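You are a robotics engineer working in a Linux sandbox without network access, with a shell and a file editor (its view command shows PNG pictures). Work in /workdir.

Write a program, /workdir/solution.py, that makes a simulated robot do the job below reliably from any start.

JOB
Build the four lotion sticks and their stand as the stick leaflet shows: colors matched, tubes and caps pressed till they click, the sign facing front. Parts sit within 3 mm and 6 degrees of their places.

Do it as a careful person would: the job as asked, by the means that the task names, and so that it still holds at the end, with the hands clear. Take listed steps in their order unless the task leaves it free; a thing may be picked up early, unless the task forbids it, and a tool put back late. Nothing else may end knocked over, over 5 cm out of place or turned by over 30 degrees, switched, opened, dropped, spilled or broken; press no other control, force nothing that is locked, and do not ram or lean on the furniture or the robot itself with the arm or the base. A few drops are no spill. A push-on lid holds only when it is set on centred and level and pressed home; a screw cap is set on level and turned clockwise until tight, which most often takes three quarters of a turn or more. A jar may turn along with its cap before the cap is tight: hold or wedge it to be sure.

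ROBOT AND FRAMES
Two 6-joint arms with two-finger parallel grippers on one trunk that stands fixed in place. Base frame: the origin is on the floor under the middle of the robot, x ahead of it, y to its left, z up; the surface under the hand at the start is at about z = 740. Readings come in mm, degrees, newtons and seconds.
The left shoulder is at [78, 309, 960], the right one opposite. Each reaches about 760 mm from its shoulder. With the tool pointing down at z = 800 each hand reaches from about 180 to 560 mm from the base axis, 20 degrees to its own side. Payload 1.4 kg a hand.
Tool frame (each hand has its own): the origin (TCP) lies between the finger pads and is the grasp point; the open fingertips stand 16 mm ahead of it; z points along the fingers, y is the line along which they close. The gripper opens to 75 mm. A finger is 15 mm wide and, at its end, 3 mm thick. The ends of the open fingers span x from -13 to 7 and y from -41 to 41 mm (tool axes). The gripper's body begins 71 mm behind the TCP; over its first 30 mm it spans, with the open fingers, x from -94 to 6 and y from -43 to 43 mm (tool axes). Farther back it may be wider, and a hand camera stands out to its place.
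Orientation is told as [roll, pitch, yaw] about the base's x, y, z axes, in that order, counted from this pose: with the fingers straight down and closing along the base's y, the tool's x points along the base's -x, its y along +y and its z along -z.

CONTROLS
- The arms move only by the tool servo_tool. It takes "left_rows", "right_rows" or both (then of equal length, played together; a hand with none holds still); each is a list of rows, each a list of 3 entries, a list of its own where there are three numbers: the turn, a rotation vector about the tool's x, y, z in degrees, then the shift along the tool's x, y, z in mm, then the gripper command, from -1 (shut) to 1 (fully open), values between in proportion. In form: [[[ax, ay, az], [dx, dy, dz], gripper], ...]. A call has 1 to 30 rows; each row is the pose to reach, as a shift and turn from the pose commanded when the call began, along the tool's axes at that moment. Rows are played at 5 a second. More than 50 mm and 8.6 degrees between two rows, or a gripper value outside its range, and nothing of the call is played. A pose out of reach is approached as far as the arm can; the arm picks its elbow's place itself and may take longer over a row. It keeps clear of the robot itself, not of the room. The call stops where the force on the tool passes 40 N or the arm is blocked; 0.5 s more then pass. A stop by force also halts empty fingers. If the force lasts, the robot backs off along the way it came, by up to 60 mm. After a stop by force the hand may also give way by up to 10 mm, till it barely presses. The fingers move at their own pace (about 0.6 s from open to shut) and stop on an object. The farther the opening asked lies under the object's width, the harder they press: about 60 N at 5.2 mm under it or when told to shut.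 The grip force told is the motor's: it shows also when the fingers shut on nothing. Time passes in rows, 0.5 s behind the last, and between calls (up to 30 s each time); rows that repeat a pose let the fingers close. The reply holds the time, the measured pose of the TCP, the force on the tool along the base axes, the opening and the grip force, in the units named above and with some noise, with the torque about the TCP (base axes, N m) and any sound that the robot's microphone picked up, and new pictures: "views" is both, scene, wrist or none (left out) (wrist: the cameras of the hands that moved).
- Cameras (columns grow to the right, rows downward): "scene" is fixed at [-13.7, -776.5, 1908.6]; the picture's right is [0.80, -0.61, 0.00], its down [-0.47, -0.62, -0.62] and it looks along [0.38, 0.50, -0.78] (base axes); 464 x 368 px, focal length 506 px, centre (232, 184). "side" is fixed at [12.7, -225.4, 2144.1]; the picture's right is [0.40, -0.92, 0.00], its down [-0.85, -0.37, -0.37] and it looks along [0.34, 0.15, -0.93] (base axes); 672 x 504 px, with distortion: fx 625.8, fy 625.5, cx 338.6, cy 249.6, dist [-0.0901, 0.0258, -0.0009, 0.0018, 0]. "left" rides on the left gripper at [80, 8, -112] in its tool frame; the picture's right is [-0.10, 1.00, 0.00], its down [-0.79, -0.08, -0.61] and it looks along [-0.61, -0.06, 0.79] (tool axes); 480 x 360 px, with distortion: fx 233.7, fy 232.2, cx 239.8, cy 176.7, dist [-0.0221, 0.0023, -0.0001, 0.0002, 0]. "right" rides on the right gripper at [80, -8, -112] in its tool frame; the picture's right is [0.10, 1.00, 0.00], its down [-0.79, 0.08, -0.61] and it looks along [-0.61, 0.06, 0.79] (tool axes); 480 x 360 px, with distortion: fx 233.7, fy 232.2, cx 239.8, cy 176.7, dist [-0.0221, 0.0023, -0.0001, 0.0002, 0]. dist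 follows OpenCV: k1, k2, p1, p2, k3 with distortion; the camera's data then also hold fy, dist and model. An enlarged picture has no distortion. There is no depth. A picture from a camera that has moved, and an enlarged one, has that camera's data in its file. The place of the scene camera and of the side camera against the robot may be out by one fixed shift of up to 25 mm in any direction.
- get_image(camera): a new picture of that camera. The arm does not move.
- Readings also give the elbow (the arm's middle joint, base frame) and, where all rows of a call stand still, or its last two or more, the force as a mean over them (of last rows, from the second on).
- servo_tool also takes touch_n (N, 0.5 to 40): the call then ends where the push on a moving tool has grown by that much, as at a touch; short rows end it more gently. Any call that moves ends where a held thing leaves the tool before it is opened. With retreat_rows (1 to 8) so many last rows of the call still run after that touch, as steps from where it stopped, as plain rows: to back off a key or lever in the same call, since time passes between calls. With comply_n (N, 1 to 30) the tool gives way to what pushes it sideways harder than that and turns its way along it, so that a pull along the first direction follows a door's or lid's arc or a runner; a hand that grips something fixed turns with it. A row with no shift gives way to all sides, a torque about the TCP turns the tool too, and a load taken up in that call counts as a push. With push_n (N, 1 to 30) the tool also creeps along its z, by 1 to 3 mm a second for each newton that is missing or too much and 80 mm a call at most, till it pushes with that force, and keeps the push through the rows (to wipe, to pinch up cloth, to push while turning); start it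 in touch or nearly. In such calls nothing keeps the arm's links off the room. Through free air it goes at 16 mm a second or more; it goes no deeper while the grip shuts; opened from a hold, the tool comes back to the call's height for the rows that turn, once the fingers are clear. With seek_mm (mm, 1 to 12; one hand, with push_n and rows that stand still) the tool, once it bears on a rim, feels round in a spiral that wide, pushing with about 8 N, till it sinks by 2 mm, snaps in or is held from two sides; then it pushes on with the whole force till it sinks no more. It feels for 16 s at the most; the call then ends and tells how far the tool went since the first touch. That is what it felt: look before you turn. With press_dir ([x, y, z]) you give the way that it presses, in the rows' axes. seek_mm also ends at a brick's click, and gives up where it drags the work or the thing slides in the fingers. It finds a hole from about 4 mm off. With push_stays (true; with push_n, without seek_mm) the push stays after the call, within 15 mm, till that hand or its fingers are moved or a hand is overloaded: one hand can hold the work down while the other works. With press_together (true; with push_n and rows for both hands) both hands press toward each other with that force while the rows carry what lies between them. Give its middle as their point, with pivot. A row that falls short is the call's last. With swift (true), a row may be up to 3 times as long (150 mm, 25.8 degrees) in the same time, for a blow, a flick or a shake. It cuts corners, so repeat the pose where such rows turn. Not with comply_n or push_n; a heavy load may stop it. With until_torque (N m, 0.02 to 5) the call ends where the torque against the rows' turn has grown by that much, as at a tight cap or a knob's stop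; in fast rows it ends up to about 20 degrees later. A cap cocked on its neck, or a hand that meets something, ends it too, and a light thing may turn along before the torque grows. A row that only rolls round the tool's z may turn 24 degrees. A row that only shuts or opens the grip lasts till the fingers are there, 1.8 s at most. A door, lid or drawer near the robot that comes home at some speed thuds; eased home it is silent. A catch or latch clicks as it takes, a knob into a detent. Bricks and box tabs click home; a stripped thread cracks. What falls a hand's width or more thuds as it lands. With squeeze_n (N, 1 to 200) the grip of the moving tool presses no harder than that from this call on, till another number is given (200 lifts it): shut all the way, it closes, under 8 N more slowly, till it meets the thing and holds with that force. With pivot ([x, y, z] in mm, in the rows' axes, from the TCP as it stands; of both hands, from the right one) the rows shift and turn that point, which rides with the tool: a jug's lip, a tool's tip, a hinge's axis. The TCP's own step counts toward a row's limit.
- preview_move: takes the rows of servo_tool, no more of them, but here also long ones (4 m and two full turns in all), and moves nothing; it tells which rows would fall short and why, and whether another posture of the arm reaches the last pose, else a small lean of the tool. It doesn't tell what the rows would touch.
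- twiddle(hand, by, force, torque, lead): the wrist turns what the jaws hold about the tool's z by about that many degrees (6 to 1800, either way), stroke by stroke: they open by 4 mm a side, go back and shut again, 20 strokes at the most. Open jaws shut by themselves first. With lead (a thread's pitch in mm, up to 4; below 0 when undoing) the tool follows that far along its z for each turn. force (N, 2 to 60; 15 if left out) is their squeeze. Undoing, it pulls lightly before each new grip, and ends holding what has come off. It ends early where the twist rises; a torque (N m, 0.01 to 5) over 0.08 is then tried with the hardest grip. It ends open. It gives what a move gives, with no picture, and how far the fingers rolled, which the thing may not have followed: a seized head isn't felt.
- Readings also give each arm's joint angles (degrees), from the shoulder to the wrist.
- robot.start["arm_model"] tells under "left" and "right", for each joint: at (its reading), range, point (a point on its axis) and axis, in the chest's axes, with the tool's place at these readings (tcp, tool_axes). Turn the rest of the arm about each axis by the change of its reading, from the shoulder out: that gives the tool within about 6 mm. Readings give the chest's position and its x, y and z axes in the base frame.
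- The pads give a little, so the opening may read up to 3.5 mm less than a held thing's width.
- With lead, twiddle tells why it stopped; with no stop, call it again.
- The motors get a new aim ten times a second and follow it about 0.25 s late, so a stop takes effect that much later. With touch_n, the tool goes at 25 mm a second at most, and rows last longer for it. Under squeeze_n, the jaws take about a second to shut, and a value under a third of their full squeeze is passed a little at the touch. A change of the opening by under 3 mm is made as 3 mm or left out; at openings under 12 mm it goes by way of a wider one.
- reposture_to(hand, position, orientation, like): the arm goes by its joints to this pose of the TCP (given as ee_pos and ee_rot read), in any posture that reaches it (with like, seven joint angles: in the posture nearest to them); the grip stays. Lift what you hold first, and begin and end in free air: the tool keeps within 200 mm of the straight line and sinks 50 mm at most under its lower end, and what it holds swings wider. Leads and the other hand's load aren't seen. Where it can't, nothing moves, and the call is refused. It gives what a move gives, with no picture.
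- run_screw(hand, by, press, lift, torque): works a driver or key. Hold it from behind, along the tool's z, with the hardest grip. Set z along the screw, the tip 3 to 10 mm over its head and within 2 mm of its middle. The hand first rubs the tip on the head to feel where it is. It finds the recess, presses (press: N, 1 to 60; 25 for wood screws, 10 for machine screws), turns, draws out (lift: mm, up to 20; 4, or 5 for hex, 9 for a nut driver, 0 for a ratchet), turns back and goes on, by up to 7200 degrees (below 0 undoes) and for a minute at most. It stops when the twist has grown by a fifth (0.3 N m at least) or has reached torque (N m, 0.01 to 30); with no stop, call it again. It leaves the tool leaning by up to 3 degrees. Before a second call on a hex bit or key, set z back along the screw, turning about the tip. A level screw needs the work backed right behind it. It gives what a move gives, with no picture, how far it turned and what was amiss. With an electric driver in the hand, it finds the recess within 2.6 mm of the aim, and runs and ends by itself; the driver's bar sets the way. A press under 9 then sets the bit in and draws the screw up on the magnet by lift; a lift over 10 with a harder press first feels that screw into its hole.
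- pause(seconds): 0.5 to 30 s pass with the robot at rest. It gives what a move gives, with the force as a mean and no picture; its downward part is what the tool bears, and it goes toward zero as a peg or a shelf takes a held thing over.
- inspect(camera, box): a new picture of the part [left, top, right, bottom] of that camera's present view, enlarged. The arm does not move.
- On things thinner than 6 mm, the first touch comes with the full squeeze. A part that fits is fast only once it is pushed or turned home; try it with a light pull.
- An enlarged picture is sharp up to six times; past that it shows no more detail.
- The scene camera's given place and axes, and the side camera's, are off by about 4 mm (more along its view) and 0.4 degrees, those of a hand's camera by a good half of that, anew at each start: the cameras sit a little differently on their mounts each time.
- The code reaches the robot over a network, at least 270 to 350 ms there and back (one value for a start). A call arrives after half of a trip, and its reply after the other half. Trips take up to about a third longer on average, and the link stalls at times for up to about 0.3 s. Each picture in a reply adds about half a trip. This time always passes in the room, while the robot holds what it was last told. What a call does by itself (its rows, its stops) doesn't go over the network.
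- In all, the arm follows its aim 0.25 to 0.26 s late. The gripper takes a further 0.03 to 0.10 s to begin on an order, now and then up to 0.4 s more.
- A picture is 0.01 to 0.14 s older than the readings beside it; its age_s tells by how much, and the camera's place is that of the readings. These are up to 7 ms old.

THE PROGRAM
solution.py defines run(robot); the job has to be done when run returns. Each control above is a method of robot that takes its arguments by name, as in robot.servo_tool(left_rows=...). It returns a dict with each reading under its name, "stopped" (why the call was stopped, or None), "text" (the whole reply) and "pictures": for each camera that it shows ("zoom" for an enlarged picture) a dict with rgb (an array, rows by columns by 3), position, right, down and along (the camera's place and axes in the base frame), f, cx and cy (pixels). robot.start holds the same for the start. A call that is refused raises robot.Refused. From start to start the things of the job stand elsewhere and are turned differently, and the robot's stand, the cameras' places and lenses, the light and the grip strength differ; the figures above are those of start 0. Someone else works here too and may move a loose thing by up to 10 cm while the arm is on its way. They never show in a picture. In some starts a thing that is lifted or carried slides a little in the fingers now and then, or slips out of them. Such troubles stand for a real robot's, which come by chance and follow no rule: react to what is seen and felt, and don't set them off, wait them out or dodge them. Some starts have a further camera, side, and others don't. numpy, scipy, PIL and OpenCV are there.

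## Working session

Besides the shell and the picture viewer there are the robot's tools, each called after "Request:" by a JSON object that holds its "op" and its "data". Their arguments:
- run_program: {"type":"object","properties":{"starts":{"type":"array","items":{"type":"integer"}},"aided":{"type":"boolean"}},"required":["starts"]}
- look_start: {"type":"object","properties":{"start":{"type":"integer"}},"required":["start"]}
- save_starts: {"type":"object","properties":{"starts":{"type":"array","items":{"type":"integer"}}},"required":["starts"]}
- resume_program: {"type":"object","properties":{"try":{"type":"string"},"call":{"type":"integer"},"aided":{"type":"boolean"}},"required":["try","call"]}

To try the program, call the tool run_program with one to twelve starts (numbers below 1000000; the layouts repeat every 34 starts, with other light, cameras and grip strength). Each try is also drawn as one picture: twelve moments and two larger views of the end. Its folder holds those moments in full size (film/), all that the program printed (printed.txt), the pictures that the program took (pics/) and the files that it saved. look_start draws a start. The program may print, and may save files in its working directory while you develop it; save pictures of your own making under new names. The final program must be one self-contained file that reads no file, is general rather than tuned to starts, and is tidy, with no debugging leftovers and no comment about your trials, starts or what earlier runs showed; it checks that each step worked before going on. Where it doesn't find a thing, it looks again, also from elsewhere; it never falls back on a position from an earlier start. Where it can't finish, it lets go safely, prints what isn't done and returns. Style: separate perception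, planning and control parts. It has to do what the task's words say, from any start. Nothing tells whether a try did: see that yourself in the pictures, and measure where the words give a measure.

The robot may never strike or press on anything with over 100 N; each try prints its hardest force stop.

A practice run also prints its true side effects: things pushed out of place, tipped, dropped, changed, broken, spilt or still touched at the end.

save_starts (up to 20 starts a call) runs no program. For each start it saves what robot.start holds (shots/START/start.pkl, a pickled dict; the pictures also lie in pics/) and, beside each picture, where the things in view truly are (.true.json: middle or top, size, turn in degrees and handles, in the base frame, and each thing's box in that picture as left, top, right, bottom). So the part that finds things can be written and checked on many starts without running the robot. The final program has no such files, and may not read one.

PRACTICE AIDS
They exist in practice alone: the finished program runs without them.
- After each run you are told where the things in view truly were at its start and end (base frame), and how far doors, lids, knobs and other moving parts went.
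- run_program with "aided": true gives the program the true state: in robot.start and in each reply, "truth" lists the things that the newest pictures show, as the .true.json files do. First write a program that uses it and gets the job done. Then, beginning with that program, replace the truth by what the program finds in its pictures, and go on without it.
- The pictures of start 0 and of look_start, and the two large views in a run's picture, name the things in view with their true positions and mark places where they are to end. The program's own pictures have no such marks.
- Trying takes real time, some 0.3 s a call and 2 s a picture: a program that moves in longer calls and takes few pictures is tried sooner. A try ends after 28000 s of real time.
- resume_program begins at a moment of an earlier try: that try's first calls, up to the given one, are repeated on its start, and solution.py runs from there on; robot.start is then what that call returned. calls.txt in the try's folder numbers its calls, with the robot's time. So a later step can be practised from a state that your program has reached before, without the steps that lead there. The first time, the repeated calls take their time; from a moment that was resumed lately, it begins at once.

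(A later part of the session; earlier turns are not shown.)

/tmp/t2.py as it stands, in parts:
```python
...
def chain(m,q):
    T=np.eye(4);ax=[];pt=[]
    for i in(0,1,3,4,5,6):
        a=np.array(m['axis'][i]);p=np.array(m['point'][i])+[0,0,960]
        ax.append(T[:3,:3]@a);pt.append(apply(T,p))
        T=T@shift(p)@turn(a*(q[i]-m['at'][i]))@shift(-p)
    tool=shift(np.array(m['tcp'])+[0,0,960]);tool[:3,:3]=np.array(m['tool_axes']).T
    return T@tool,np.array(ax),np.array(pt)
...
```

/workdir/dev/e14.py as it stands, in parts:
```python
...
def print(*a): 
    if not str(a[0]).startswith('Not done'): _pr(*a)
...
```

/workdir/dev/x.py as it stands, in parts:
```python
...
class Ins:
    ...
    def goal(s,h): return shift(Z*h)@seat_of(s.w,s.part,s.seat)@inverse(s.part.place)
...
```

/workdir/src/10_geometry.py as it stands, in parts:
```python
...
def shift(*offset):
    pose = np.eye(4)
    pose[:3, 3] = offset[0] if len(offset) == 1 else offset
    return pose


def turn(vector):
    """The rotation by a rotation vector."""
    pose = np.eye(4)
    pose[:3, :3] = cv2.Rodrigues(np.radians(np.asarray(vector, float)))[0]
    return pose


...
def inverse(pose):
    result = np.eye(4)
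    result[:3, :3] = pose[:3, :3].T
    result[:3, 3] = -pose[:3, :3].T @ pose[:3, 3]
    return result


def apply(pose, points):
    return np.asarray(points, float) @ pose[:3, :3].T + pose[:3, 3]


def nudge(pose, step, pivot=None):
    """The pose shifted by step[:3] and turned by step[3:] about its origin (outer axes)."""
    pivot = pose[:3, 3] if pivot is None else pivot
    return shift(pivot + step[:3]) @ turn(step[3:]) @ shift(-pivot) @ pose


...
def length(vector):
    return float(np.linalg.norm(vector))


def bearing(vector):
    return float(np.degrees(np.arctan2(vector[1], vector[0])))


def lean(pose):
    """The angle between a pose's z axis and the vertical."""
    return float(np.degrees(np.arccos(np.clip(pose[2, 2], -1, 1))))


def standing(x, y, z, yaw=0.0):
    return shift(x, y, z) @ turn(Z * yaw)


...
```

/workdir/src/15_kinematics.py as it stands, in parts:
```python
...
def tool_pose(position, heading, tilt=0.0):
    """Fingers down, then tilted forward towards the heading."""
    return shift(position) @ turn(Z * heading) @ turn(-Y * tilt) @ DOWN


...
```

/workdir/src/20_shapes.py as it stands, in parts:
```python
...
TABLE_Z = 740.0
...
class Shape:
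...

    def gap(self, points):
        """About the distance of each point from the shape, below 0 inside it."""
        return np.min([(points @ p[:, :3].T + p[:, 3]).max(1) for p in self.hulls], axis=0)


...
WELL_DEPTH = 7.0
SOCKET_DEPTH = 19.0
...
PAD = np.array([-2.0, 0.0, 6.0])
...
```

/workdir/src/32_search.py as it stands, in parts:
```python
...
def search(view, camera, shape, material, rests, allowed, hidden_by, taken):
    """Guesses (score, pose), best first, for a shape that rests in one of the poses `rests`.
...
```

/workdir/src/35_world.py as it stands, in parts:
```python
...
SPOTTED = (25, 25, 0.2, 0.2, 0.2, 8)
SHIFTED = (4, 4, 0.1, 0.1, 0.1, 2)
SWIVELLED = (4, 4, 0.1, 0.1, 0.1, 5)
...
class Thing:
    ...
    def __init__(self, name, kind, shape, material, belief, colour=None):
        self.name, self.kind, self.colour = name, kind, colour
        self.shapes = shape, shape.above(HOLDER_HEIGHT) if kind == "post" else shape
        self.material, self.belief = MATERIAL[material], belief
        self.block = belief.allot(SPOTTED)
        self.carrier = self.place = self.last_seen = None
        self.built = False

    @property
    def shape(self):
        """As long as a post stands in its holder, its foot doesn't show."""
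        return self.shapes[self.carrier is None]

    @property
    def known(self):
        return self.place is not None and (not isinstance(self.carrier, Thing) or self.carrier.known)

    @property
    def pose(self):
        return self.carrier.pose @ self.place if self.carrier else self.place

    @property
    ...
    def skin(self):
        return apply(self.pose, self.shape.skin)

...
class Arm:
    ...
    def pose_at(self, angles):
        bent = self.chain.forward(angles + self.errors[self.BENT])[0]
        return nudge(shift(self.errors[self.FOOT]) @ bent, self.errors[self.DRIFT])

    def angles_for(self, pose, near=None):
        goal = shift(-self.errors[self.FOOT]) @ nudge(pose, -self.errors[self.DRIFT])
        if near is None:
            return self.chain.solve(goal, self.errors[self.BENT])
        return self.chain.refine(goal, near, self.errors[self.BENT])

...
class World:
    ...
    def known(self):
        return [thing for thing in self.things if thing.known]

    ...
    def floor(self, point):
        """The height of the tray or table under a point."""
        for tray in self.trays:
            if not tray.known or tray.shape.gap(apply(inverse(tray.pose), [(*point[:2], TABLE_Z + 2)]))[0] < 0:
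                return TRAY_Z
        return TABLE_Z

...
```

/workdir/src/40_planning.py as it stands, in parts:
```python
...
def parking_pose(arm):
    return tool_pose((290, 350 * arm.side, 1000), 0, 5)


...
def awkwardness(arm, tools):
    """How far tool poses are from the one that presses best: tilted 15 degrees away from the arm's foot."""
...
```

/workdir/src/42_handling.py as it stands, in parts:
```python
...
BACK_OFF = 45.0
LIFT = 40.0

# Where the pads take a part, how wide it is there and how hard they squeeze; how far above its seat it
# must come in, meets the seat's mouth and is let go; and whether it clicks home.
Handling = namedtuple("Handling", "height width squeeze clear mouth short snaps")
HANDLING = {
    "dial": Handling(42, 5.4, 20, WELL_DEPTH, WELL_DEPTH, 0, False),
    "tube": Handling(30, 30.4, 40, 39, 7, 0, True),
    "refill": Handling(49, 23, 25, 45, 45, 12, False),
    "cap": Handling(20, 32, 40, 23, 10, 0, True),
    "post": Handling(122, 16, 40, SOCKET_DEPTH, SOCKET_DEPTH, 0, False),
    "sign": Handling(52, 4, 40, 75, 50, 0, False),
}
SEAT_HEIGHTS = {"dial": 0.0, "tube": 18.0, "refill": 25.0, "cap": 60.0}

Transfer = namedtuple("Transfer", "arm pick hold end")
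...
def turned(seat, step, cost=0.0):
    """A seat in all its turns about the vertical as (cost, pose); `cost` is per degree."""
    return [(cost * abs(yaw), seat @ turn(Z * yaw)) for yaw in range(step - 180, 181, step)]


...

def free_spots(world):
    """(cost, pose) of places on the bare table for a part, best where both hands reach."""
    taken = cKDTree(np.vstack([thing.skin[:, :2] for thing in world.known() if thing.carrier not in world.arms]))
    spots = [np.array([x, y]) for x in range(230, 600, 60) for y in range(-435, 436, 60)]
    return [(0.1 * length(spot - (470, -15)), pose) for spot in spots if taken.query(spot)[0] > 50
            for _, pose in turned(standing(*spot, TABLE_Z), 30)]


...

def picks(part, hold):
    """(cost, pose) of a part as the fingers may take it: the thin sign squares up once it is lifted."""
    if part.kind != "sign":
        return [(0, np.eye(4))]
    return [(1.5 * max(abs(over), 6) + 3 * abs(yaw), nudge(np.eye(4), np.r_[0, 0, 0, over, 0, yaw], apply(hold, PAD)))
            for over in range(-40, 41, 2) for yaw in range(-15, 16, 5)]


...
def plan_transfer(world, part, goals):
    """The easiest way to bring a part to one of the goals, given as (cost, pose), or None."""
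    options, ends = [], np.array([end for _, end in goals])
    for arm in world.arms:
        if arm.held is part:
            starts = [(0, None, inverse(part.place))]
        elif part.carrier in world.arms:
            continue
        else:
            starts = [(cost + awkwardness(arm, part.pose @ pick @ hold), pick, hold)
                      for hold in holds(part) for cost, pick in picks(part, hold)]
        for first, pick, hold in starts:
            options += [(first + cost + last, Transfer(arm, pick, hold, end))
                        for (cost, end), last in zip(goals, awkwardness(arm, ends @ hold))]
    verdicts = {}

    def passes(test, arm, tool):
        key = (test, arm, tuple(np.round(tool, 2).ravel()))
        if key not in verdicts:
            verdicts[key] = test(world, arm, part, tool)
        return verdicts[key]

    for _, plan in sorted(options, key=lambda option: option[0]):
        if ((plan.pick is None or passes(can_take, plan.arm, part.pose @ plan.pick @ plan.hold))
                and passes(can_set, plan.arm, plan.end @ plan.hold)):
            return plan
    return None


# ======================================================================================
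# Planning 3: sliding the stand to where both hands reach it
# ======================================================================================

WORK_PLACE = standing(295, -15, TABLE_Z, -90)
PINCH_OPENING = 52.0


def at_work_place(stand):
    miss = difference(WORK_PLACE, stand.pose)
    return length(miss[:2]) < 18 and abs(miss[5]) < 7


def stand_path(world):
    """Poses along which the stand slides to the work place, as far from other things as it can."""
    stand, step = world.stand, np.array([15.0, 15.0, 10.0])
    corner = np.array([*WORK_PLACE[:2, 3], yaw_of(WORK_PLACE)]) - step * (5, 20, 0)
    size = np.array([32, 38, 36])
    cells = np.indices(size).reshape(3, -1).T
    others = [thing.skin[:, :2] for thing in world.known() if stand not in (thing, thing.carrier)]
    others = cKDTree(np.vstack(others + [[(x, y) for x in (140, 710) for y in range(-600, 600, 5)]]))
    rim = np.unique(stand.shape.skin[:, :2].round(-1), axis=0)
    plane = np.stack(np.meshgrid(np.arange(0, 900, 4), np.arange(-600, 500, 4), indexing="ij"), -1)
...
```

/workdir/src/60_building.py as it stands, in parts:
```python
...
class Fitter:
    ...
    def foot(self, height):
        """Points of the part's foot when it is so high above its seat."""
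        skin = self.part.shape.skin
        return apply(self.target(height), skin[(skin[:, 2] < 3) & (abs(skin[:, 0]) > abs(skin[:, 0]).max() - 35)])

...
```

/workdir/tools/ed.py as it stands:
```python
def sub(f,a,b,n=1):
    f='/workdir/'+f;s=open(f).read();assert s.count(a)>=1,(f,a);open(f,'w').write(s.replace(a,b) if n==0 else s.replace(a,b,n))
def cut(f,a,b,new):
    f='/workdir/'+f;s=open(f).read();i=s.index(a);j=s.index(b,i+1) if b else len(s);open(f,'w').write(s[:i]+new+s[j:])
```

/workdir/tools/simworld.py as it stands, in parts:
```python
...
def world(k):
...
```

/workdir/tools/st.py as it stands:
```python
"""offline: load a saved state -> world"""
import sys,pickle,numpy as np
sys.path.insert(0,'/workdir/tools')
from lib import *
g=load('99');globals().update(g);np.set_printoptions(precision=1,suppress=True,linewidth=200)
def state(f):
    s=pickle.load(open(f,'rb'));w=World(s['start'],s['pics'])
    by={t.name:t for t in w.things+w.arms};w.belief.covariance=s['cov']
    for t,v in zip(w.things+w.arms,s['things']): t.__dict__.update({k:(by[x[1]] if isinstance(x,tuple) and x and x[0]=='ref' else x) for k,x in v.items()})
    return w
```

View /tmp/m.png

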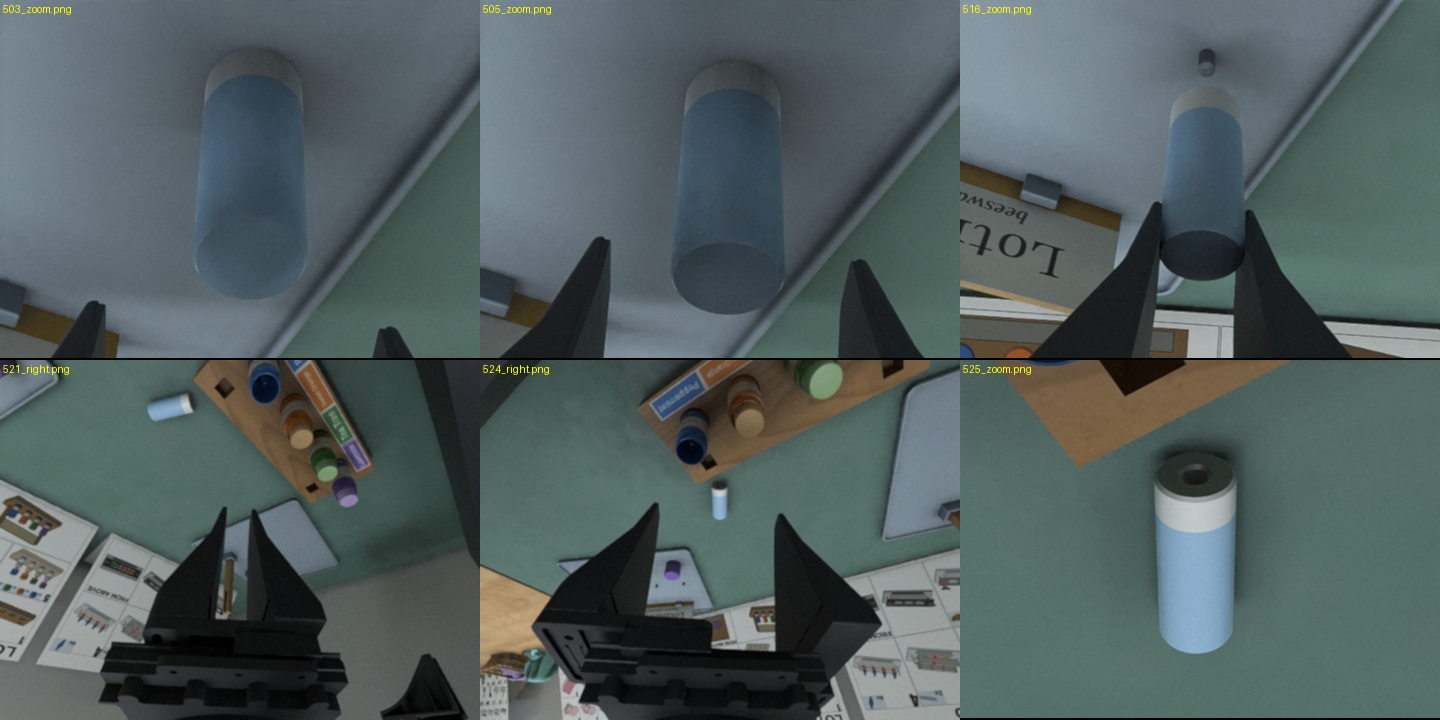

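View /tmp/ends66.png

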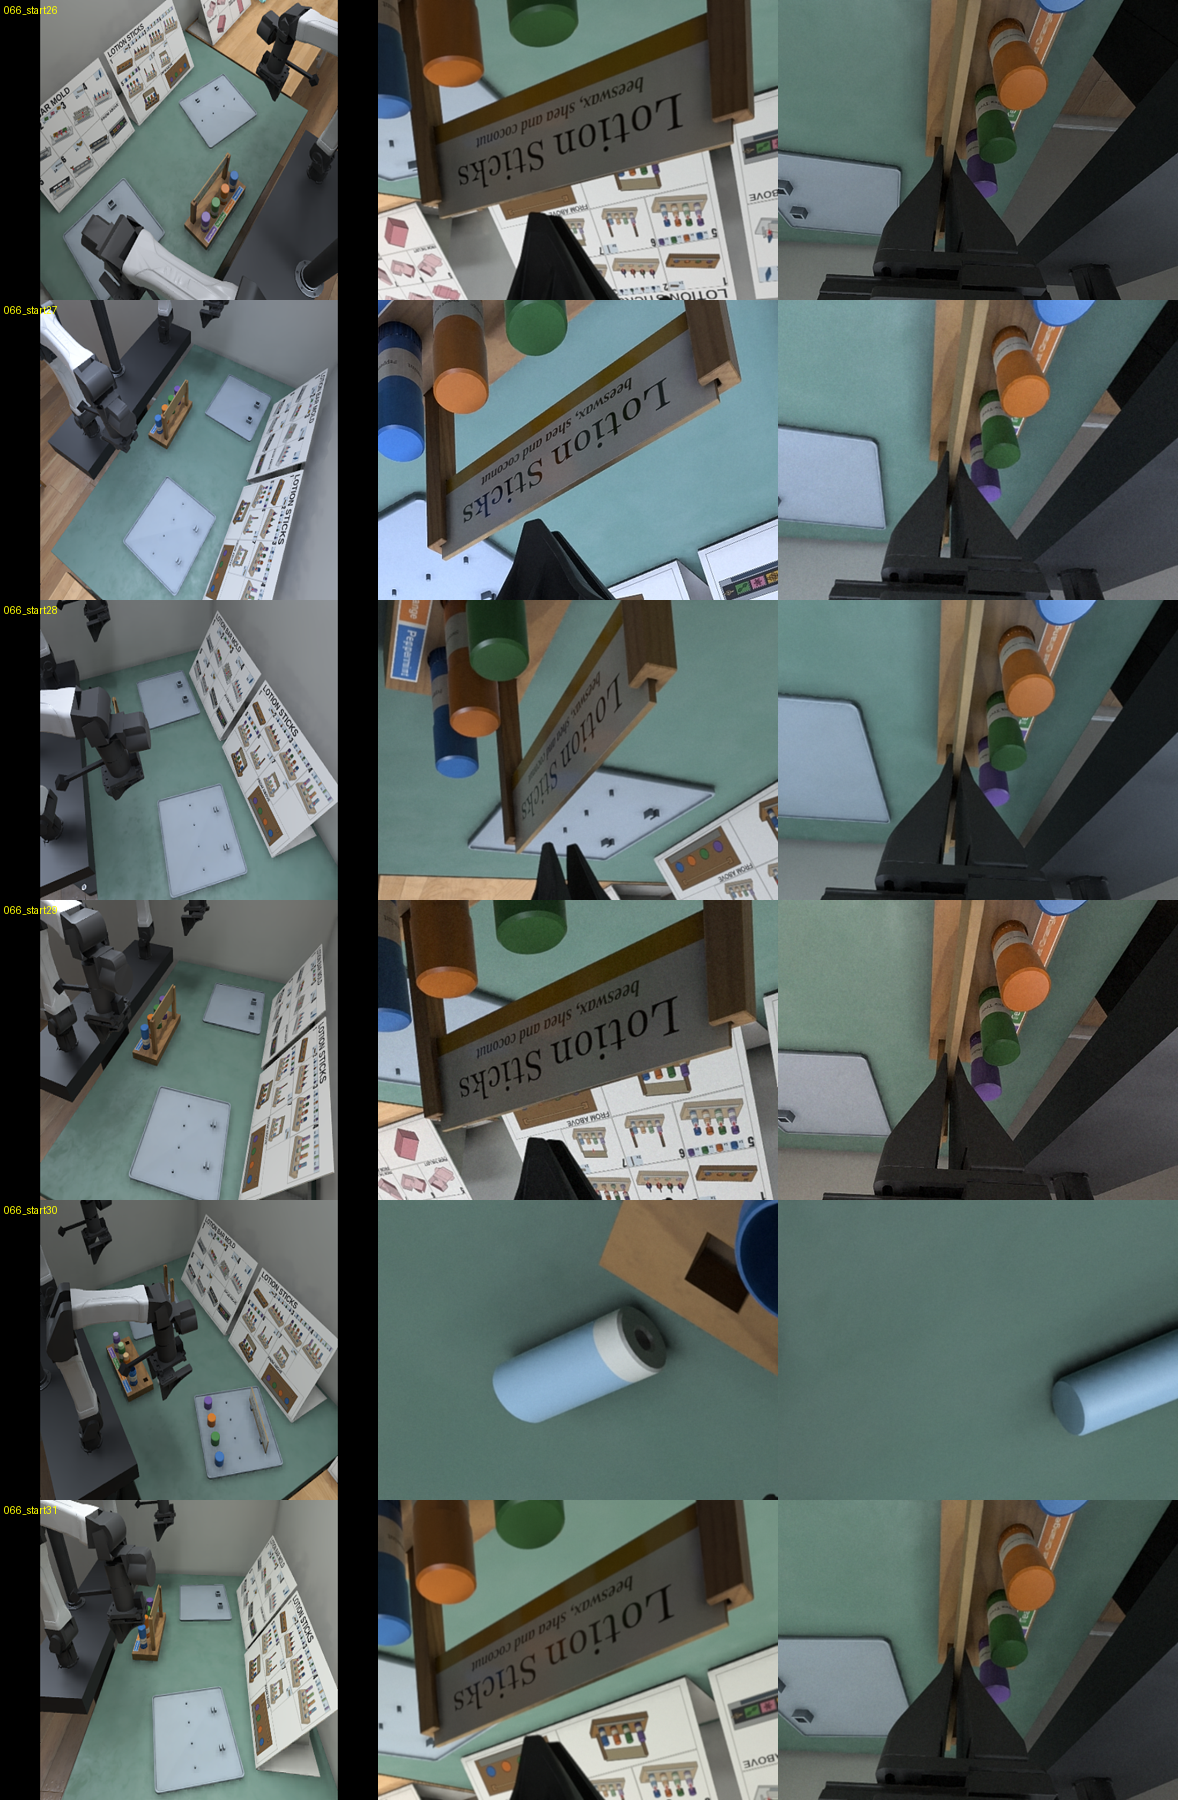

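```bash
cd /workdir && cat > tools/slides.py <<'E'
import re,glob,sys,numpy as np,collections
num=lambda s:np.array(re.findall(r'-?\d+\.?\d*',s),float)
n=collections.Counter();ev=[]
for f in sorted(glob.glob('/workdir/runs/0[4-6]*/dev.txt')):
    part=held=None
    for l in open(f):
        m=re.search(r'===== (.*) (left|right) tilt',l)
        if m: part=m[1];held=None
        m=re.search(r'\] held \[(.*?)\]',l)
        if m: held=num(m[1]);n[part.split()[-1]]+=1
        m=re.search(r'\] (carry|add_eye|aim) .* grasp \[(.*?)\]',l)
        if m and held is not None:
            d=num(m[2])-held
            if m[1]=='aim':
                if np.linalg.norm(d)>4: ev.append((f.split('/')[3],part,d.round(0)))
                held=None
print(n,len(ev))
for e in ev: print(*e)
E
python tools/slides.py | tail -60
```

```text
047_start35 first post [ 1.  0. -4.]
047_start39 second post [ 3. -0.  5.]
047_start41 second post [ 1.  0. -5.]
047_start44 sign [ 1. -0. -5.]
047_start52 green tube [0. 0. 4.]
047_start52 second post [-13.  -0. -17.]
047_start52 second post [-5.  0.  4.]
047_start53 second post [ 0. -0. -5.]
047_start53 sign [ 5. -0. -4.]
049_start68 first post [16. -0. 22.]
049_start68 second post [ 3. -0. 12.]
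049_start69 second post [ 6. -0. -2.]
049_start71 sign [-6.  0. -2.]
049_start72 first post [ 2. -0. -4.]
049_start72 second post [-14.  -0. -20.]
050_start76 second post [ 3. -0. 13.]
050_start76 second post [-2. -0. -4.]
050_start78 first post [ 1.  0. -5.]
050_start79 first post [ 3.  0. -3.]
050_start79 sign [-9.  0.  1.]
051_start76 green refill [2. 0. 4.]
051_start76 second post [ 1.  0. -4.]
051_start76 sign [2. 0. 5.]
051_start80 second post [ 0. -0. -4.]
052_start82 first post [ 5.  0. -5.]
052_start83 sign [ 6.  0. -3.]
052_start85 sign [ 3. -0.  4.]
052_start86 first post [ 1.  0. -4.]
052_start87 sign [ 6.  0. -2.]
055_start102 first post [ 6.  0. -5.]
055_start103 second post [ 2.  0. -4.]
055_start105 second post [ 1. -0. -4.]
055_start106 second post [10. -0. -6.]
055_start107 second post [ 5. -0. -3.]
055_start107 sign [-6.  0. -2.]
056_start108 first post [ 4.  0. -4.]
056_start112 first post [ 1.  0. -4.]
057_start114 first post [ 6.  0. -3.]
057_start116 first post [ 6.  0. -5.]
057_start117 first post [ 0.  0. -4.]
057_start117 sign [ 6. -0. -3.]
060_start120 first post [ 2.  0. -5.]
060_start121 first post [ 1.  0. -4.]
060_start136 sign [-4. -0. -2.]
060_start137 first post [ 1.  0. -4.]
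060_start137 second post [ 1. -0. -4.]
060_start138 second post [ 0.  0. -4.]
061_start121 sign [ 8. -0. -4.]
062_start141 first post [3. 1. 5.]
062_start141 second post [-6.  0.  3.]
062_start143 blue tube [2. 0. 4.]
062_start155 second post [ 5.  0. -4.]
062_start155 sign [ 4. -0. -2.]
063_start141 sign [-4. -0. -2.]
064_start146 second post [ 0. -0. -4.]
064_start146 sign [-1. -0. -4.]
064_start147 sign [ 1. -1.  4.]
064_start148 first post [ 9.  0. -9.]
064_start148 sign [-4. -0. -2.]
064_start149 second post [ 6.  0. -5.]
```

```bash
cd /workdir && grep -n "TROUBLE" -B7 -A6 runs/038_start46/dev.txt | grep -v "fit[0-9]" | cut -c1-210 | head -24; echo; grep -n "TROUBLE" -B7 -A6 runs/038_start49/dev.txt | grep -v "fit[0-9]" | cut -c1-210 | head -24; python - <<'E'
import sys;sys.path.insert(0,'/workdir/tools')
from st import *
w=state('/workdir/runs/064_start145/blue_tube.state')
print(w.arms[1].chain.limits, w.arms[1].chain.foot, w.arms[0].chain.foot)
E
```

```text
514-[336 503s]   R n=2 [  3.3  -1.8 -17.1] err [ 0.3  0.6 -0.6] at [ 508.  -537.7  804.4] F [-7.   3.1  0.2] w 44.5 0.1 
515-[337 504s]   R n=1 [ 1.1 -1.4 -5.1] err [ 1.  -0.5  0.4] at [ 510.1 -539.6  799.5] F [-2.5  0.9  0.9] w 44.5 0.0 
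516-[338 505s]   R n=1 [-1.   0.6 -0.3] err [ 1.1 -1.   0.1] at [ 510.2 -540.   799.3] F [-6.2  4.   1.4] w 44.5 0.0 
517-[339 506s]   R n=1 [-1.1  1.  -0.1] err [-1.2  0.7 -1.9] at [ 507.9 -538.3  797.4] F [-3.6  2.7 -1. ] w 44.5 0.0 
518-[340 507s]   R n=1 [ 1.2 -0.7  1.9] err [ 1.6 -1.5  2.8] at [ 510.7 -540.6  801.9] F [-4.   2.5 -0.4] w 44.5 0.0 
519-[341 508s]   R n=1 [-1.6  1.5 -2.7] err [-0.7  1.2 -1.3] at [ 508.4 -537.9  798. ] F [ 2.9 -1.1  0.2] w 44.5 0.0 
520-[342 511s]   R n=2 [0. 0. 0.] squeeze_n=12 err [ 0.3 -0.3 -0.5] at [ 508.7 -538.2  797.5] F [ 0.5 -0.3  0.5] w 22.1 8.3 
521:[342 511s] TROUBLE the purple refill isn't in the fingers ['place', 'g', 'assemble', 'g', 'take', 'line', 'follow', 'play', 'call', 'call']
522-[343 516s]   R n=2 [0. 0. 0.] squeeze_n=200 err [0.6 0.1 0.6] at [ 508.8 -538.7  835.4] F [-0.4 -0.3  0. ] w 15.0 0.0 
523-[344 518s]   R n=9 [-0.1  0.1 70. ] err [ 1.9 -0.9  1.7] at [ 510.6 -539.9  906.5] F [-6.4  2.7 -1.4] w 15.0 0.0 
524-[344 518s] SAVED recover344 after call 344
525-[344 518s] LOCATE purple refill [[   1.    -0.     0.   512. ]
526- [   0.     1.     0.  -541.2]
527- [  -0.    -0.     1.   781.7]
--
895-[605 908s] PLACED True orange cap on stand [ 28.6 -11.4  82.2] lean 0.1 yaw 150.0 lands 1 dips 1 cpu 106
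896-[605 908s] SAVED orange_cap after call 605
897-[605 908s] ===== blue cap right tilt 15 headings -30 45
898-[607 915s]   L n=14 [120.6 326.6  38.1] err [-1.4  0.3 -0.8] at [ 290.8  350.7 1000.5] F [1.  0.6 0.5] w 74.6 0.1 
899-[609 920s]   R n=18 [ 149.7 -497.   -77.1] err [-4.3 -0.9  8.9] at [ 422.7 -543.2  822.3] F [-1.3  0.4  1.5] w 54.1 0.0 
902:[610 920s] TROUBLE the blue cap isn't where it was ['place', 'g', 'assemble', 'g', 'take', 'approach']
903-[611 923s]   R n=8 [-0.2  0.1 69.9] err [ 2.8 -2.8 -8.6] at [ 425.5 -546.   883.6] F [ 0.  -0.5 -1.7] w 54.1 0.0 
904-[611 923s] SAVED recover611 after call 611
905-[611 923s] LOCATE blue cap [[   1.     0.     0.   439.9]

1004-[670 984s]   L n=2 [  6.2  -0.6 -14.8] err [-0.8 -1.6 -1.5] at [593.4 281.3 875.7] F [ 6.6 -0.9  0.1] w 38.5 0.0 
1005-[671 985s]   L n=1 [ 3.   1.6 -4. ] err [ 1.2 -2.2  1.9] at [597.6 280.6 873.6] F [-8.8  1.4 -1. ] w 38.5 0.1 
1006-[672 986s]   L n=1 [-1.2  2.2 -1.9] err [-1.2 -0.2 -3.7] at [595.2 282.6 867.9] F [6.  0.2 0.4] w 38.5 0.1 
1007-[673 987s]   L n=1 [1.3 0.2 3.7] err [2.2 0.1 3.9] at [598.7 282.9 875.6] F [-1.7 -0.6 -0.3] w 38.5 0.0 
1008-[674 988s]   L n=1 [-2.2 -0.  -3.9] err [ 0.1  0.1 -1.3] at [596.6 283.  870.4] F [-7.9  0.1 -1.1] w 38.5 0.1 
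1009-[675 989s]   L n=1 [-0.1 -0.1  1.3] err [ 1.  -0.7  1. ] at [597.5 282.2 872.7] F [-6.3  0.6 -1.5] w 38.5 0.1 
1010-[676 992s]   L n=2 [0. 0. 0.] squeeze_n=12 err [-0.6  0.4  0.2] at [596.9 282.6 872.8] F [-5.9  0.2 -0.5] w 15.9 7.7 
1011:[676 992s] TROUBLE the second post isn't in the fingers ['place', 'g', 'assemble', 'g', 'take', 'line', 'follow', 'play', 'call', 'call']
1012-[677 996s]   L n=2 [0. 0. 0.] squeeze_n=200 err [-0.7  0.2 -1.7] at [596.2 282.5 911.4] F [ 5.4 -0.3 -0.2] w 15.2 0.0 
1013-[678 999s]   L n=10 [-39.8   1.2  70.1] err [ 1.6  0.1 -2.8] at [557.8 283.9 978.6] F [ 1.1 -0.2 -1.8] w 15.2 0.0 
1014-[678 999s] SAVED recover678 after call 678
1015-[678 999s] LOCATE second post [[ -0.    1.   -0.  600.7]
1016- [ -1.   -0.   -0.  282.7]
1017- [ -0.    0.    1.  785.3]
--
1093-[740 1100s]   L n=18 [  85.5 -530.3 -113.1] err [-5.2  2.9 -2.3] at [ 362.5 -179.9  894. ] F [-6.1  5.1 -0.5] w 74.7 0.0 
1099-[744 1100s] find second post False  
1100:[744 1100s] TROUBLE the second post is nowhere to be seen ['place', 'g', 'locate']
1101-[745 1105s]   L n=9 [-10.6  16.7  70.1] err [ 1.3 -1.7  0. ] at [ 353.2 -164.7  964. ] F [ 1.1  0.  -1.4] w 74.7 0.1 
1102-[745 1105s] SAVED recover745 after call 745
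1103-[745 1105s] LOCATE second post [[ -0.    1.   -0.  600.7]
1104- [ -1.   -0.   -0.  282.7]
1105- [ -0.    0.    1.  785.3]
1106- [  0.    0.    0.    1. ]]
[[-148.  173.]
 [ -88.  118.]
 [   2.  175.]
 [ -88.   88.]
 [   2.  178.]
 [-118.  118.]] [  60.1 -300.   919.2] [ 60.1 300.  919.2]
```

```bash
cd /workdir && cat > solution.py <<'E'
def run(robot):
    print(robot.start["text"][:1500])
    r = robot.pause(seconds=0.5)
    print(r["right_gripper_width"], r["right_finger_force"])
E
```

```text
(no output)
```

Request:
{"op": "resume_program", "data": {"try": "066_start30", "call": 464}}

```text
start 30: the program ran to its end; ended at 657 s after 1 calls; force stops 0; side effects: stick blue balm is still touched; picture: runs/067_start30/film.png
truly, at the start (base frame, mm): counter stand middle [548.0, -88.0, 755.0], turned -85.0 degrees; purple twist dial middle [432.0, 206.0, 772.0], turned -99.0 degrees; purple balm refill middle [500.0, -530.0, 774.0], turned -111.0 degrees; green twist dial middle [452.0, 337.0, 772.0], turned -99.0 degrees; green balm refill middle [547.0, -406.0, 774.0], turned -111.0 degrees; orange twist dial middle [422.0, 141.0, 772.0], turned -99.0 degrees; orange balm refill middle [523.0, -468.0, 774.0], turned -111.0 degrees; blue twist dial middle [442.0, 272.0, 772.0], turned -99.0 degrees; blue balm refill middle [570.0, -345.0, 774.0], turned -111.0 degrees; slotted post middle [613.0, 263.0, 820.0], turned -99.0 degrees; slotted post middle [598.0, 164.0, 820.0], turned -99.0 degrees; wooden sign middle [624.0, -471.0, 775.0], turned -111.0 degrees; purple tube middle [517.0, 260.0, 771.0], turned -99.0 degrees; purple cap middle [500.0, -318.0, 760.0], turned -111.0 degrees; green tube middle [497.0,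 130.0, 771.0], turned -99.0 degrees; green cap middle [453.0, -442.0, 760.0], turned -111.0 degrees
truly, at the end (base frame, mm): counter stand middle [290.0, -18.0, 755.0], turned -90.0 degrees; purple twist dial middle [278.0, 68.0, 790.0], turned -127.0 degrees; purple balm refill middle [277.0, 67.0, 817.0], turned -22.0 degrees; green twist dial middle [278.0, 10.0, 790.0], turned -146.0 degrees; green balm refill middle [278.0, 10.0, 817.0], turned -35.0 degrees; orange twist dial middle [277.0, -48.0, 790.0], turned -132.0 degrees; orange balm refill middle [278.0, -47.0, 817.0], turned -47.0 degrees; blue twist dial middle [278.0, -105.0, 790.0], turned -160.0 degrees; blue balm refill middle [570.0, -344.0, 809.0], turned -109.0 degrees; slotted post middle [613.0, 263.0, 820.0], turned -99.0 degrees; slotted post middle [598.0, 164.0, 820.0], turned -99.0 degrees; wooden sign middle [624.0, -471.0, 775.0], turned -111.0 degrees; purple tube middle [278.0, 68.0, 807.0], turned -89.0 degrees; purple cap middle [500.0, -318.0, 760.0], turned -111.0 degrees; green tube middle [278.0, 10.0, 807.0], turned -92.0 degrees; green cap middle [453.0, -442.0, 760.0], turned -111.0 degrees
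t: 655.0
left_ee_pos: [295.3, 343.7, 1001.2]
left_ee_rot: [-1.5, -4.3, 0.2]
left_ft_force: [-0.9, -0.4, -0.2]
left_mean force: [0.08, -0.13, 0.05]
left_wrist_torque: [0.02, 0.0, 0.01]
left_gripper_width: 40.7
left_finger_force: 0.0
left_joint angles: [-10.3, -1.2, 0.0, 100.4, 76.9, 87.8, -10.0]
left_elbow: [74.0, 302.9, 1224.0]
right_ee_pos: [572.2, -344.6, 840.4]
right_ee_rot: [0.4, -18.1, -1.2]
right_ft_force: [-0.4, -0.3, -2.0]
right_mean force: [0.24, -0.08, -1.63]
right_wrist_torque: [-0.03, -0.05, 0.0]
right_gripper_width: 21.6
right_finger_force: 21.6
right_joint angles: [-5.2, 53.3, 0.0, 58.6, 50.1, 88.4, -3.7]
right_elbow: [291.2, -321.2, 1118.0]
right joints allow a turn about the tool's z of: [120.0, -110.0]
chest position: [-0.3, -0.1, 960.0]
chest axes: [[1.0, 0.0, 0.0], [0.0, 1.0, 0.0], [0.0, 0.0, 1.0]]
21.6 21.8
```

Request:
{"op": "resume_program", "data": {"try": "066_start30", "call": 467}}

```text
start 30: the program ran to its end; ended at 662 s after 1 calls; force stops 0; side effects: stick blue balm is still touched; picture: runs/068_start30/film.png
truly, at the start (base frame, mm): counter stand middle [548.0, -88.0, 755.0], turned -85.0 degrees; purple twist dial middle [432.0, 206.0, 772.0], turned -99.0 degrees; purple balm refill middle [500.0, -530.0, 774.0], turned -111.0 degrees; green twist dial middle [452.0, 337.0, 772.0], turned -99.0 degrees; green balm refill middle [547.0, -406.0, 774.0], turned -111.0 degrees; orange twist dial middle [422.0, 141.0, 772.0], turned -99.0 degrees; orange balm refill middle [523.0, -468.0, 774.0], turned -111.0 degrees; blue twist dial middle [442.0, 272.0, 772.0], turned -99.0 degrees; blue balm refill middle [570.0, -345.0, 774.0], turned -111.0 degrees; slotted post middle [613.0, 263.0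, 820.0], turned -99.0 degrees; slotted post middle [598.0, 164.0, 820.0], turned -99.0 degrees; wooden sign middle [624.0, -471.0, 775.0], turned -111.0 degrees; purple tube middle [517.0, 260.0, 771.0], turned -99.0 degrees; purple cap middle [500.0, -318.0, 760.0], turned -111.0 degrees; green tube middle [497.0, 130.0, 771.0], turned -99.0 degrees; green cap middle [453.0, -442.0, 760.0], turned -111.0 degrees
truly, at the end (base frame, mm): counter stand middle [290.0, -18.0, 755.0], turned -90.0 degrees; purple twist dial middle [278.0, 68.0, 790.0], turned -127.0 degrees; purple balm refill middle [277.0, 67.0, 817.0], turned -22.0 degrees; green twist dial middle [278.0, 10.0, 790.0], turned -146.0 degrees; green balm refill middle [278.0, 10.0, 817.0], turned -35.0 degrees; orange twist dial middle [277.0, -48.0, 790.0], turned -132.0 degrees; orange balm refill middle [278.0, -47.0, 817.0], turned -47.0 degrees; blue twist dial middle [278.0, -105.0, 790.0], turned -160.0 degrees; blue balm refill middle [279.0, -104.0, 884.0], turned -64.0 degrees; slotted post middle [613.0, 263.0, 820.0], turned -99.0 degrees; slotted post middle [598.0, 164.0, 820.0], turned -99.0 degrees; wooden sign middle [624.0, -471.0, 775.0], turned -111.0 degrees; purple tube middle [278.0, 68.0, 807.0], turned -89.0 degrees; purple cap middle [500.0, -318.0, 760.0], turned -111.0 degrees; green tube middle [278.0, 10.0, 807.0], turned -92.0 degrees; green cap middle [453.0, -442.0, 760.0], turned -111.0 degrees
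t: 660.0
left_ee_pos: [295.2, 343.7, 1001.2]
left_ee_rot: [-1.5, -4.3, 0.2]
left_ft_force: [-0.9, -0.4, -0.2]
left_wrist_torque: [0.03, -0.02, 0.02]
left_gripper_width: 40.7
left_finger_force: 0.0
left_joint angles: [-10.3, -1.2, 0.0, 100.4, 76.9, 87.8, -10.0]
left_elbow: [74.1, 303.0, 1224.0]
right_ee_pos: [278.0, -94.2, 915.9]
right_ee_rot: [1.1, -17.3, 43.5]
right_ft_force: [2.6, 1.3, 0.5]
right_wrist_torque: [-0.05, 0.02, 0.0]
right_gripper_width: 21.6
right_finger_force: 21.1
right_joint angles: [42.7, 1.5, 0.0, 117.3, 43.9, 88.7, -0.7]
right_elbow: [80.1, -281.9, 1223.9]
right joints allow a turn about the tool's z of: [120.0, -120.0]
chest position: [-0.3, -0.1, 960.0]
chest axes: [[1.0, 0.0, 0.0], [0.0, 1.0, 0.0], [0.0, 0.0, 1.0]]
21.6 22.0
```

```bash
cd /workdir && cp bak/solution_tidy1.py solution.py && md5sum solution.py
```

```text
ba7e30c0f50681cfd50cfe9dd0eed959  solution.py
```

```bash
cd /workdir && python - <<'E'
import sys;sys.path.insert(0,'tools')
from ed import *
f='src/35_world.py'
sub(f,'''SHIFTED = (4,''','''DROPPED = (25, 25, 2, 3, 3, 8)
SHIFTED = (4,''')
sub(f,'''    @property
    def middle(self):''','''    @property
    def lying(self):
        return not self.carrier and lean(self.place) > 45

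    @property
    def middle(self):''')
f='src/20_shapes.py'
sub(f,'''    def gap(self, points):''','''    def on_side(self, floor, yaw=0.0):
        """The pose of a stick-like shape that lies on a floor with its top towards a yaw."""
        return standing(0, 0, floor + abs(self.skin[:, :2]).max(), yaw) @ turn(Y * 90)

    def gap(self, points):''')
f='src/42_handling.py'
cut(f,'def free_spots(','def picks(','''def free_spots(world, part):
    """(cost, pose) of places on the bare table for a part, best where both hands reach.

    A lying part that can't be stood up from where it is may be laid down elsewhere first.
    """
    taken = cKDTree(np.vstack([thing.skin[:, :2] for thing in world.known() if thing.carrier not in world.arms]))
    spots = [np.array([x, y, 0]) for x in range(230, 600, 60) for y in range(-435, 436, 60)]
    rests = turned(shift(Z * TABLE_Z), 30)
    if part.lying:
        rests += [(200, part.shape.on_side(TABLE_Z, yaw) @ shift(-part.shape.middle)) for yaw in (-90, 90)]
    return [(cost + 0.1 * length(spot - (470, -15, 0)), shift(spot) @ rest) for spot in spots for cost, rest in rests
            if taken.query(apply(shift(spot) @ rest, part.shape.skin[::5])[:, :2])[0].min() > 35]


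def holds(part):
    """The ways to hold a part, as poses of the tool in its axes; a lying one is taken with the fingers aslant."""
    grip = Z * HANDLING[part.kind].height
    if part.lying:
        grip = apply(part.pose, grip) + Z * max(0, TIP_ROOM - abs(part.shape.skin[:, :2]).max())
        return np.array([inverse(part.pose) @ tool_pose(grip, bearing(way * part.pose[:3, 2]), tilt) @ shift(-PAD)
                         for way in (-1, 1) for tilt in range(-45, 46, 5)])
    step = {"post": 90, "sign": 180}.get(part.kind, 15)
    tilts = (14, 19) if part.kind == "sign" else (8, 15, 22, 30, 38, 45)
    return np.array([turn(Z * heading) @ tool_pose(grip, 0, tilt) @ shift(-PAD)
                     for heading in range(0, 360, step) for tilt in tilts])


''')
sub(f,'LIFT = 40.0\n','LIFT = 40.0\nTIP_ROOM = 16.0\n')
E
cat > /tmp/lie.py <<'E'
import sys;sys.path.insert(0,'/workdir/tools')
from st import *
import time
from multiprocessing import Pool
def job(kind):
    st=dict(dial='stand',tube='blue_dial',refill='blue_tube',cap='blue_refill',post='blue_cap')[kind]
    w=state(f'/workdir/runs/064_start146/{st}.state');out=[]
    for arm in w.arms: arm.angles=arm.angles_for(parking_pose(arm));arm.pose=arm.pose_at(arm.angles)
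    part=w.parts[kind][0]
    out.append(f'{kind} r={abs(part.shape.skin[:,:2]).max()}')
    for xy in ((450,-100),(420,-180) if kind in('refill','cap') else (390,100)):
        line=f'  {xy}'
        for yaw in range(0,360,45):
            part.carrier=None;part.place=shift(*xy,0)@part.shape.on_side(TABLE_Z,yaw)@shift(-part.shape.middle)
            t=time.time();p=plan_transfer(w,part,free_spots(w,part))
            line+=' | '+('none' if p is None else f"{p.arm.name[0]}{'U' if lean(p.end)<5 else 'L'} {180-lean(part.pose@p.hold):.0f}>{180-lean(p.end@p.hold):.0f}{'b' if (p.end@p.hold)[2,0]>0 else 'f'}")+f' {time.time()-t:.0f}s'
        out.append(line)
    return out
with Pool(2) as P:
    for o in P.imap(job,['refill','cap','tube','dial','post']): print('\n'.join(o),flush=True)
E
timeout 560 python /tmp/lie.py
```

```text
refill r=11.45
  (450, -100) | rL 10>10f 16s | rL 15>15f 18s | rU 20>70f 0s | rU 20>70f 1s | rL 10>10f 12s | rU 40>50b 0s | rU 40>50f 0s | rU 25>65f 0s
  (420, -180) | rL 15>15f 22s | rL 10>10f 21s | rU 40>50f 0s | lU 25>65b 1s | rU 40>50b 0s | rU 40>50b 0s | rU 35>55b 1s | rL 10>10f 28s
cap r=16.0
  (450, -100) | rL 10>10f 15s | rL 15>15f 18s | rL 10>10f 40s | lL 20>20f 42s | rL 10>10f 10s | rL 15>15f 19s | rU 40>50f 0s | lL 20>20f 39s
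  (420, -180) | rL 15>15f 21s | rL 10>10f 22s | rU 40>50f 0s | rL 10>10f 29s | rL 15>15f 25s | rL 10>10f 22s | rL 5>5f 46s | rL 10>10f 35s
tube r=15.2
  (450, -100) | rL 10>10f 19s | rL 15>15f 17s | lU 45>45b 1s | lL 20>20f 40s | rL 10>10f 16s | rU 45>45b 0s | rU 40>50f 0s | lL 20>20f 39s
  (390, 100) | lL 10>10f 28s | lU 35>55f 0s | lU 45>45b 0s | lL 15>15f 38s | lL 10>10f 31s | rL 15>15f 33s | lL 10>10f 34s | rU 35>55f 1s
```

```bash
cd /workdir && python - <<'E'
import sys;sys.path.insert(0,'tools')
from ed import *
f='src/42_handling.py'
cut(f,'def free_spots(','def picks(','''def holds(part):
    """The ways to hold a part, as poses of the tool in its axes.

    A lying part is taken with the fingers slanted towards its foot, so that the wrist can turn it up.
    """
    grip = Z * HANDLING[part.kind].height
    if part.lying:
        grip = apply(part.pose, grip) + Z * max(0, TIP_ROOM - part.shape.half_width)
        return np.array([inverse(part.pose) @ tool_pose(grip, bearing(-way * part.pose[:3, 2]), way * slant) @ shift(-PAD)
                         for way in (-1, 1) for slant in (-30, -15, 0, 15, 35, 40, 45)])
    step = {"post": 90, "sign": 180}.get(part.kind, 15)
    tilts = (14, 19) if part.kind == "sign" else (8, 15, 22, 30, 38, 45)
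    return np.array([turn(Z * heading) @ tool_pose(grip, 0, tilt) @ shift(-PAD)
                     for heading in range(0, 360, step) for tilt in tilts])


''')
sub(f,'''            options += [(first + cost + last, Transfer(arm, pick, hold, end))
                        for (cost, end), last in zip(goals, awkwardness(arm, ends @ hold))]
''','''            tools = ends @ hold
            options += [(first + cost + last, Transfer(arm, pick, hold, end))
                        for (cost, end), last, tool in zip(goals, awkwardness(arm, tools), tools) if tool[2, 2] < -0.5]
''')
sub(f,'''            return plan
    return None
''','''            return plan
    return None


def free_spots(world, part, rests):
    """(cost, pose) of places on the bare table for a part in one of its rests, first where both hands reach."""
    taken = cKDTree(np.vstack([thing.skin[:, :2] for thing in world.known() if thing.carrier not in world.arms]))
    goals = [(0.1 * length((x - 470, y + 15)), shift(x, y, 0) @ rest)
             for x in range(230, 600, 60) for y in range(-435, 436, 60) for rest in rests]
    return [(cost, pose) for cost, pose in sorted(goals, key=lambda goal: goal[0])
            if taken.query(apply(pose, part.shape.skin)[:, :2], distance_upper_bound=35)[0].min() > 35]


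def plan_aside(world, part):
    """How to stand a part on the bare table; a lying one may first be laid where a hand can turn it up."""
    upright = free_spots(world, part, [standing(0, 0, TABLE_Z, yaw) for yaw in range(0, 360, 30)])
    plan = plan_transfer(world, part, upright)
    if plan or not part.lying:
        return plan
    laid = copy.copy(part)
    for cost, laid.place in free_spots(world, part, part.shape.on_side(TABLE_Z, 30)):
        plan = plan_transfer(world, part, [(cost, laid.place)])
        if plan and plan_transfer(world, laid, upright):
            return plan
    return None
''')
f='src/20_shapes.py'
cut(f,'    def on_side(','    def gap(self','''    @property
    def half_width(self):
        return abs(self.skin[:, :2]).max()

    def on_side(self, floor, step):
        """The poses, `step` degrees apart, in which a stick-like shape lies on a floor."""
        return [standing(0, 0, floor + self.half_width, yaw) @ turn(Y * 90) @ shift(-self.middle[2] * Z)
                for yaw in range(0, 360, step)]

''')
E
cat > /tmp/lie.py <<'E'
import sys;sys.path.insert(0,'/workdir/tools')
from st import *
import time
from multiprocessing import Pool
def job(kind):
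    st=dict(dial='stand',tube='blue_dial',refill='blue_tube',cap='blue_refill',post='blue_cap')[kind]
    w=state(f'/workdir/runs/064_start146/{st}.state');out=[]
    for arm in w.arms: arm.angles=arm.angles_for(parking_pose(arm));arm.pose=arm.pose_at(arm.angles)
    part=w.parts[kind][0]
    out.append(f'{kind} r={part.shape.half_width}')
    for xy in ((450,-100),(420,-180) if kind in('refill','cap') else (390,100)):
        line=f'  {xy}'
        for rest in part.shape.on_side(TABLE_Z,45):
            part.carrier=None;part.place=shift(*xy,0)@rest
            t=time.time();p=plan_aside(w,part)
            line+=' | '+('none' if p is None else f"{p.arm.name[0]}{'U' if lean(p.end)<5 else 'L'} {180-lean(part.pose@p.hold):.0f}>{180-lean(p.end@p.hold):.0f}{'b' if (p.end@p.hold)[2,0]>0 else 'f'}")+f' {time.time()-t:.0f}s'
        out.append(line)
    return out
with Pool(2) as P:
    for o in P.imap(job,['refill','cap','tube','dial','post']): print('\n'.join(o),flush=True)
E
timeout 560 python /tmp/lie.py
```

```text
refill r=11.45
  (450, -100) | rL 15>15f 1s | rL 15>15f 1s | lU 40>50b 0s | lU 35>55b 0s | rL 15>15f 1s | rU 40>50b 0s | rU 40>50f 0s | rL 15>15f 1s
  (420, -180) | rL 15>15f 1s | rL 15>15f 1s | rU 40>50f 0s | rL 0>0f 1s | rU 40>50b 0s | rU 40>50b 0s | rU 35>55b 0s | rL 15>15f 1s
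```

```bash
cd /workdir && python - <<'E'
import sys;sys.path.insert(0,'tools')
from ed import *
f='src/42_handling.py'
cut(f,'# Where the pads take a part','SEAT_HEIGHTS =','''# Where the pads take a part, how wide it is there and how hard they squeeze; how far above its seat it
# must come in, meets the seat's mouth and is let go; whether it clicks home; and from what lean it
# settles on its foot.
Handling = namedtuple("Handling", "height width squeeze clear mouth short snaps lean")
HANDLING = {
    "dial": Handling(42, 5.4, 20, WELL_DEPTH, WELL_DEPTH, 0, False, 15),
    "tube": Handling(30, 30.4, 40, 39, 7, 0, True, 12),
    "refill": Handling(49, 23, 25, 45, 45, 12, False, 5),
    "cap": Handling(20, 32, 40, 23, 10, 0, True, 20),
    "post": Handling(122, 16, 40, SOCKET_DEPTH, SOCKET_DEPTH, 0, False, 0),
    "sign": Handling(52, 4, 40, 75, 50, 0, False, 0),
}
''')
cut(f,'def free_spots(','\n\n# =====','''def free_spots(world, part, rests):
    """(cost, pose) of the best places on the bare table for a part in one of its rests: where both hands reach."""
    taken = cKDTree(np.vstack([thing.skin[:, :2] for thing in world.known() if thing.carrier not in world.arms]))
    goals = [(0.1 * length((x - 470, y + 15)), shift(x, y, 0) @ rest)
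             for x in range(230, 600, 60) for y in range(-435, 436, 60) for rest in rests]
    return [(cost, pose) for cost, pose in sorted(goals, key=lambda goal: goal[0])
            if taken.query(apply(pose, part.shape.skin)[:, :2], distance_upper_bound=35)[0].min() > 35][:200]


def plan_aside(world, part):
    """How to stand a part on the bare table; a lying one may first be laid where a hand can turn it up."""
    leaning = nudge(np.eye(4), np.r_[0, 0, 0, Y * HANDLING[part.kind].lean * part.lying], X * part.shape.half_width)
    upright = free_spots(world, part, [standing(0, 0, TABLE_Z, yaw) @ leaning for yaw in range(0, 360, 30)])
    plan = plan_transfer(world, part, upright)
    if plan or not part.lying:
        return plan
    laid = copy.copy(part)
    for cost, laid.place in free_spots(world, part, part.shape.on_side(TABLE_Z, 45)):
        plan = plan_transfer(world, part, [(cost, laid.place)])
        if plan and plan_transfer(world, laid, upright):
            return plan
    return None
''')
sub(f,'for slant in (-30, -15, 0, 15, 35, 40, 45)','for slant in (-30, -15, 0, 15, 30, 35, 40, 45)')
E
timeout 560 python /tmp/lie.py
```

```text
refill r=11.45
  (450, -100) | rL 15>15f 1s | rL 15>15f 0s | lU 40>45b 0s | lU 30>55b 0s | rL 15>15f 1s | rU 30>55b 0s | rU 40>45f 0s | rL 15>15f 1s
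  (420, -180) | rL 15>15f 1s | rL 15>15f 1s | rU 40>45f 0s | rL 0>0f 1s | rU 30>55b 0s | rU 35>50b 0s | rU 35>50b 0s | rL 15>15f 1s
cap r=16.0
  (450, -100) | rL 15>15f 1s | rL 15>15f 1s | rL 15>55f 0s | lL 35>35b 0s | rL 15>15f 1s | rL 35>35b 0s | rL 40>30f 0s | rL 30>40f 0s
  (420, -180) | rL 15>55f 0s | rL 15>55f 0s | rL 40>30f 0s | rL 15>55f 0s | rL 35>35b 0s | rL 35>35b 0s | rL 35>35f 0s | rL 35>35f 0s
tube r=15.2
  (450, -100) | rL 15>15f 1s | rL 15>15f 1s | lL 40>38b 0s | lL 30>48b 0s | rL 30>48b 0s | rL 40>38b 0s | rL 40>38f 0s | rL 30>48f 0s
  (390, 100) | rL 15>15f 1s | lL 35>43f 0s | lL 40>38b 0s | lL 15>15f 1s | lL 35>43b 0s | lL 15>15f 1s | rL 30>48b 0s | rL 35>43f 0s
dial r=15.0
  (450, -100) | rL 15>15f 1s | rL 15>15f 1s | lL 35>40b 0s | lL 30>45b 0s | rL 30>45b 0s | rL 30>45b 0s | rL 40>35f 0s | rL 0>0f 0s
  (390, 100) | rL 15>15f 1s | lL 30>45b 0s | lL 30>45f 0s | lL 30>45b 0s | lL 30>45b 0s | lL 15>15f 1s | rL 35>40b 0s | rL 30>45f 0s
post r=8.0
  (450, -100) | rL 0>0f 3s | rL 0>0f 2s | lU 40>50b 0s | lL 15>15f 0s | rL 0>0f 4s | rU 35>55b 0s | rU 45>45b 0s | rL 0>0f 0s
  (390, 100) | none 22s | none 24s | lU 45>45b 0s | lU 35>55b 0s | none 26s | none 45s | rU 40>50b 0s | rU 40>50b 0s
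```

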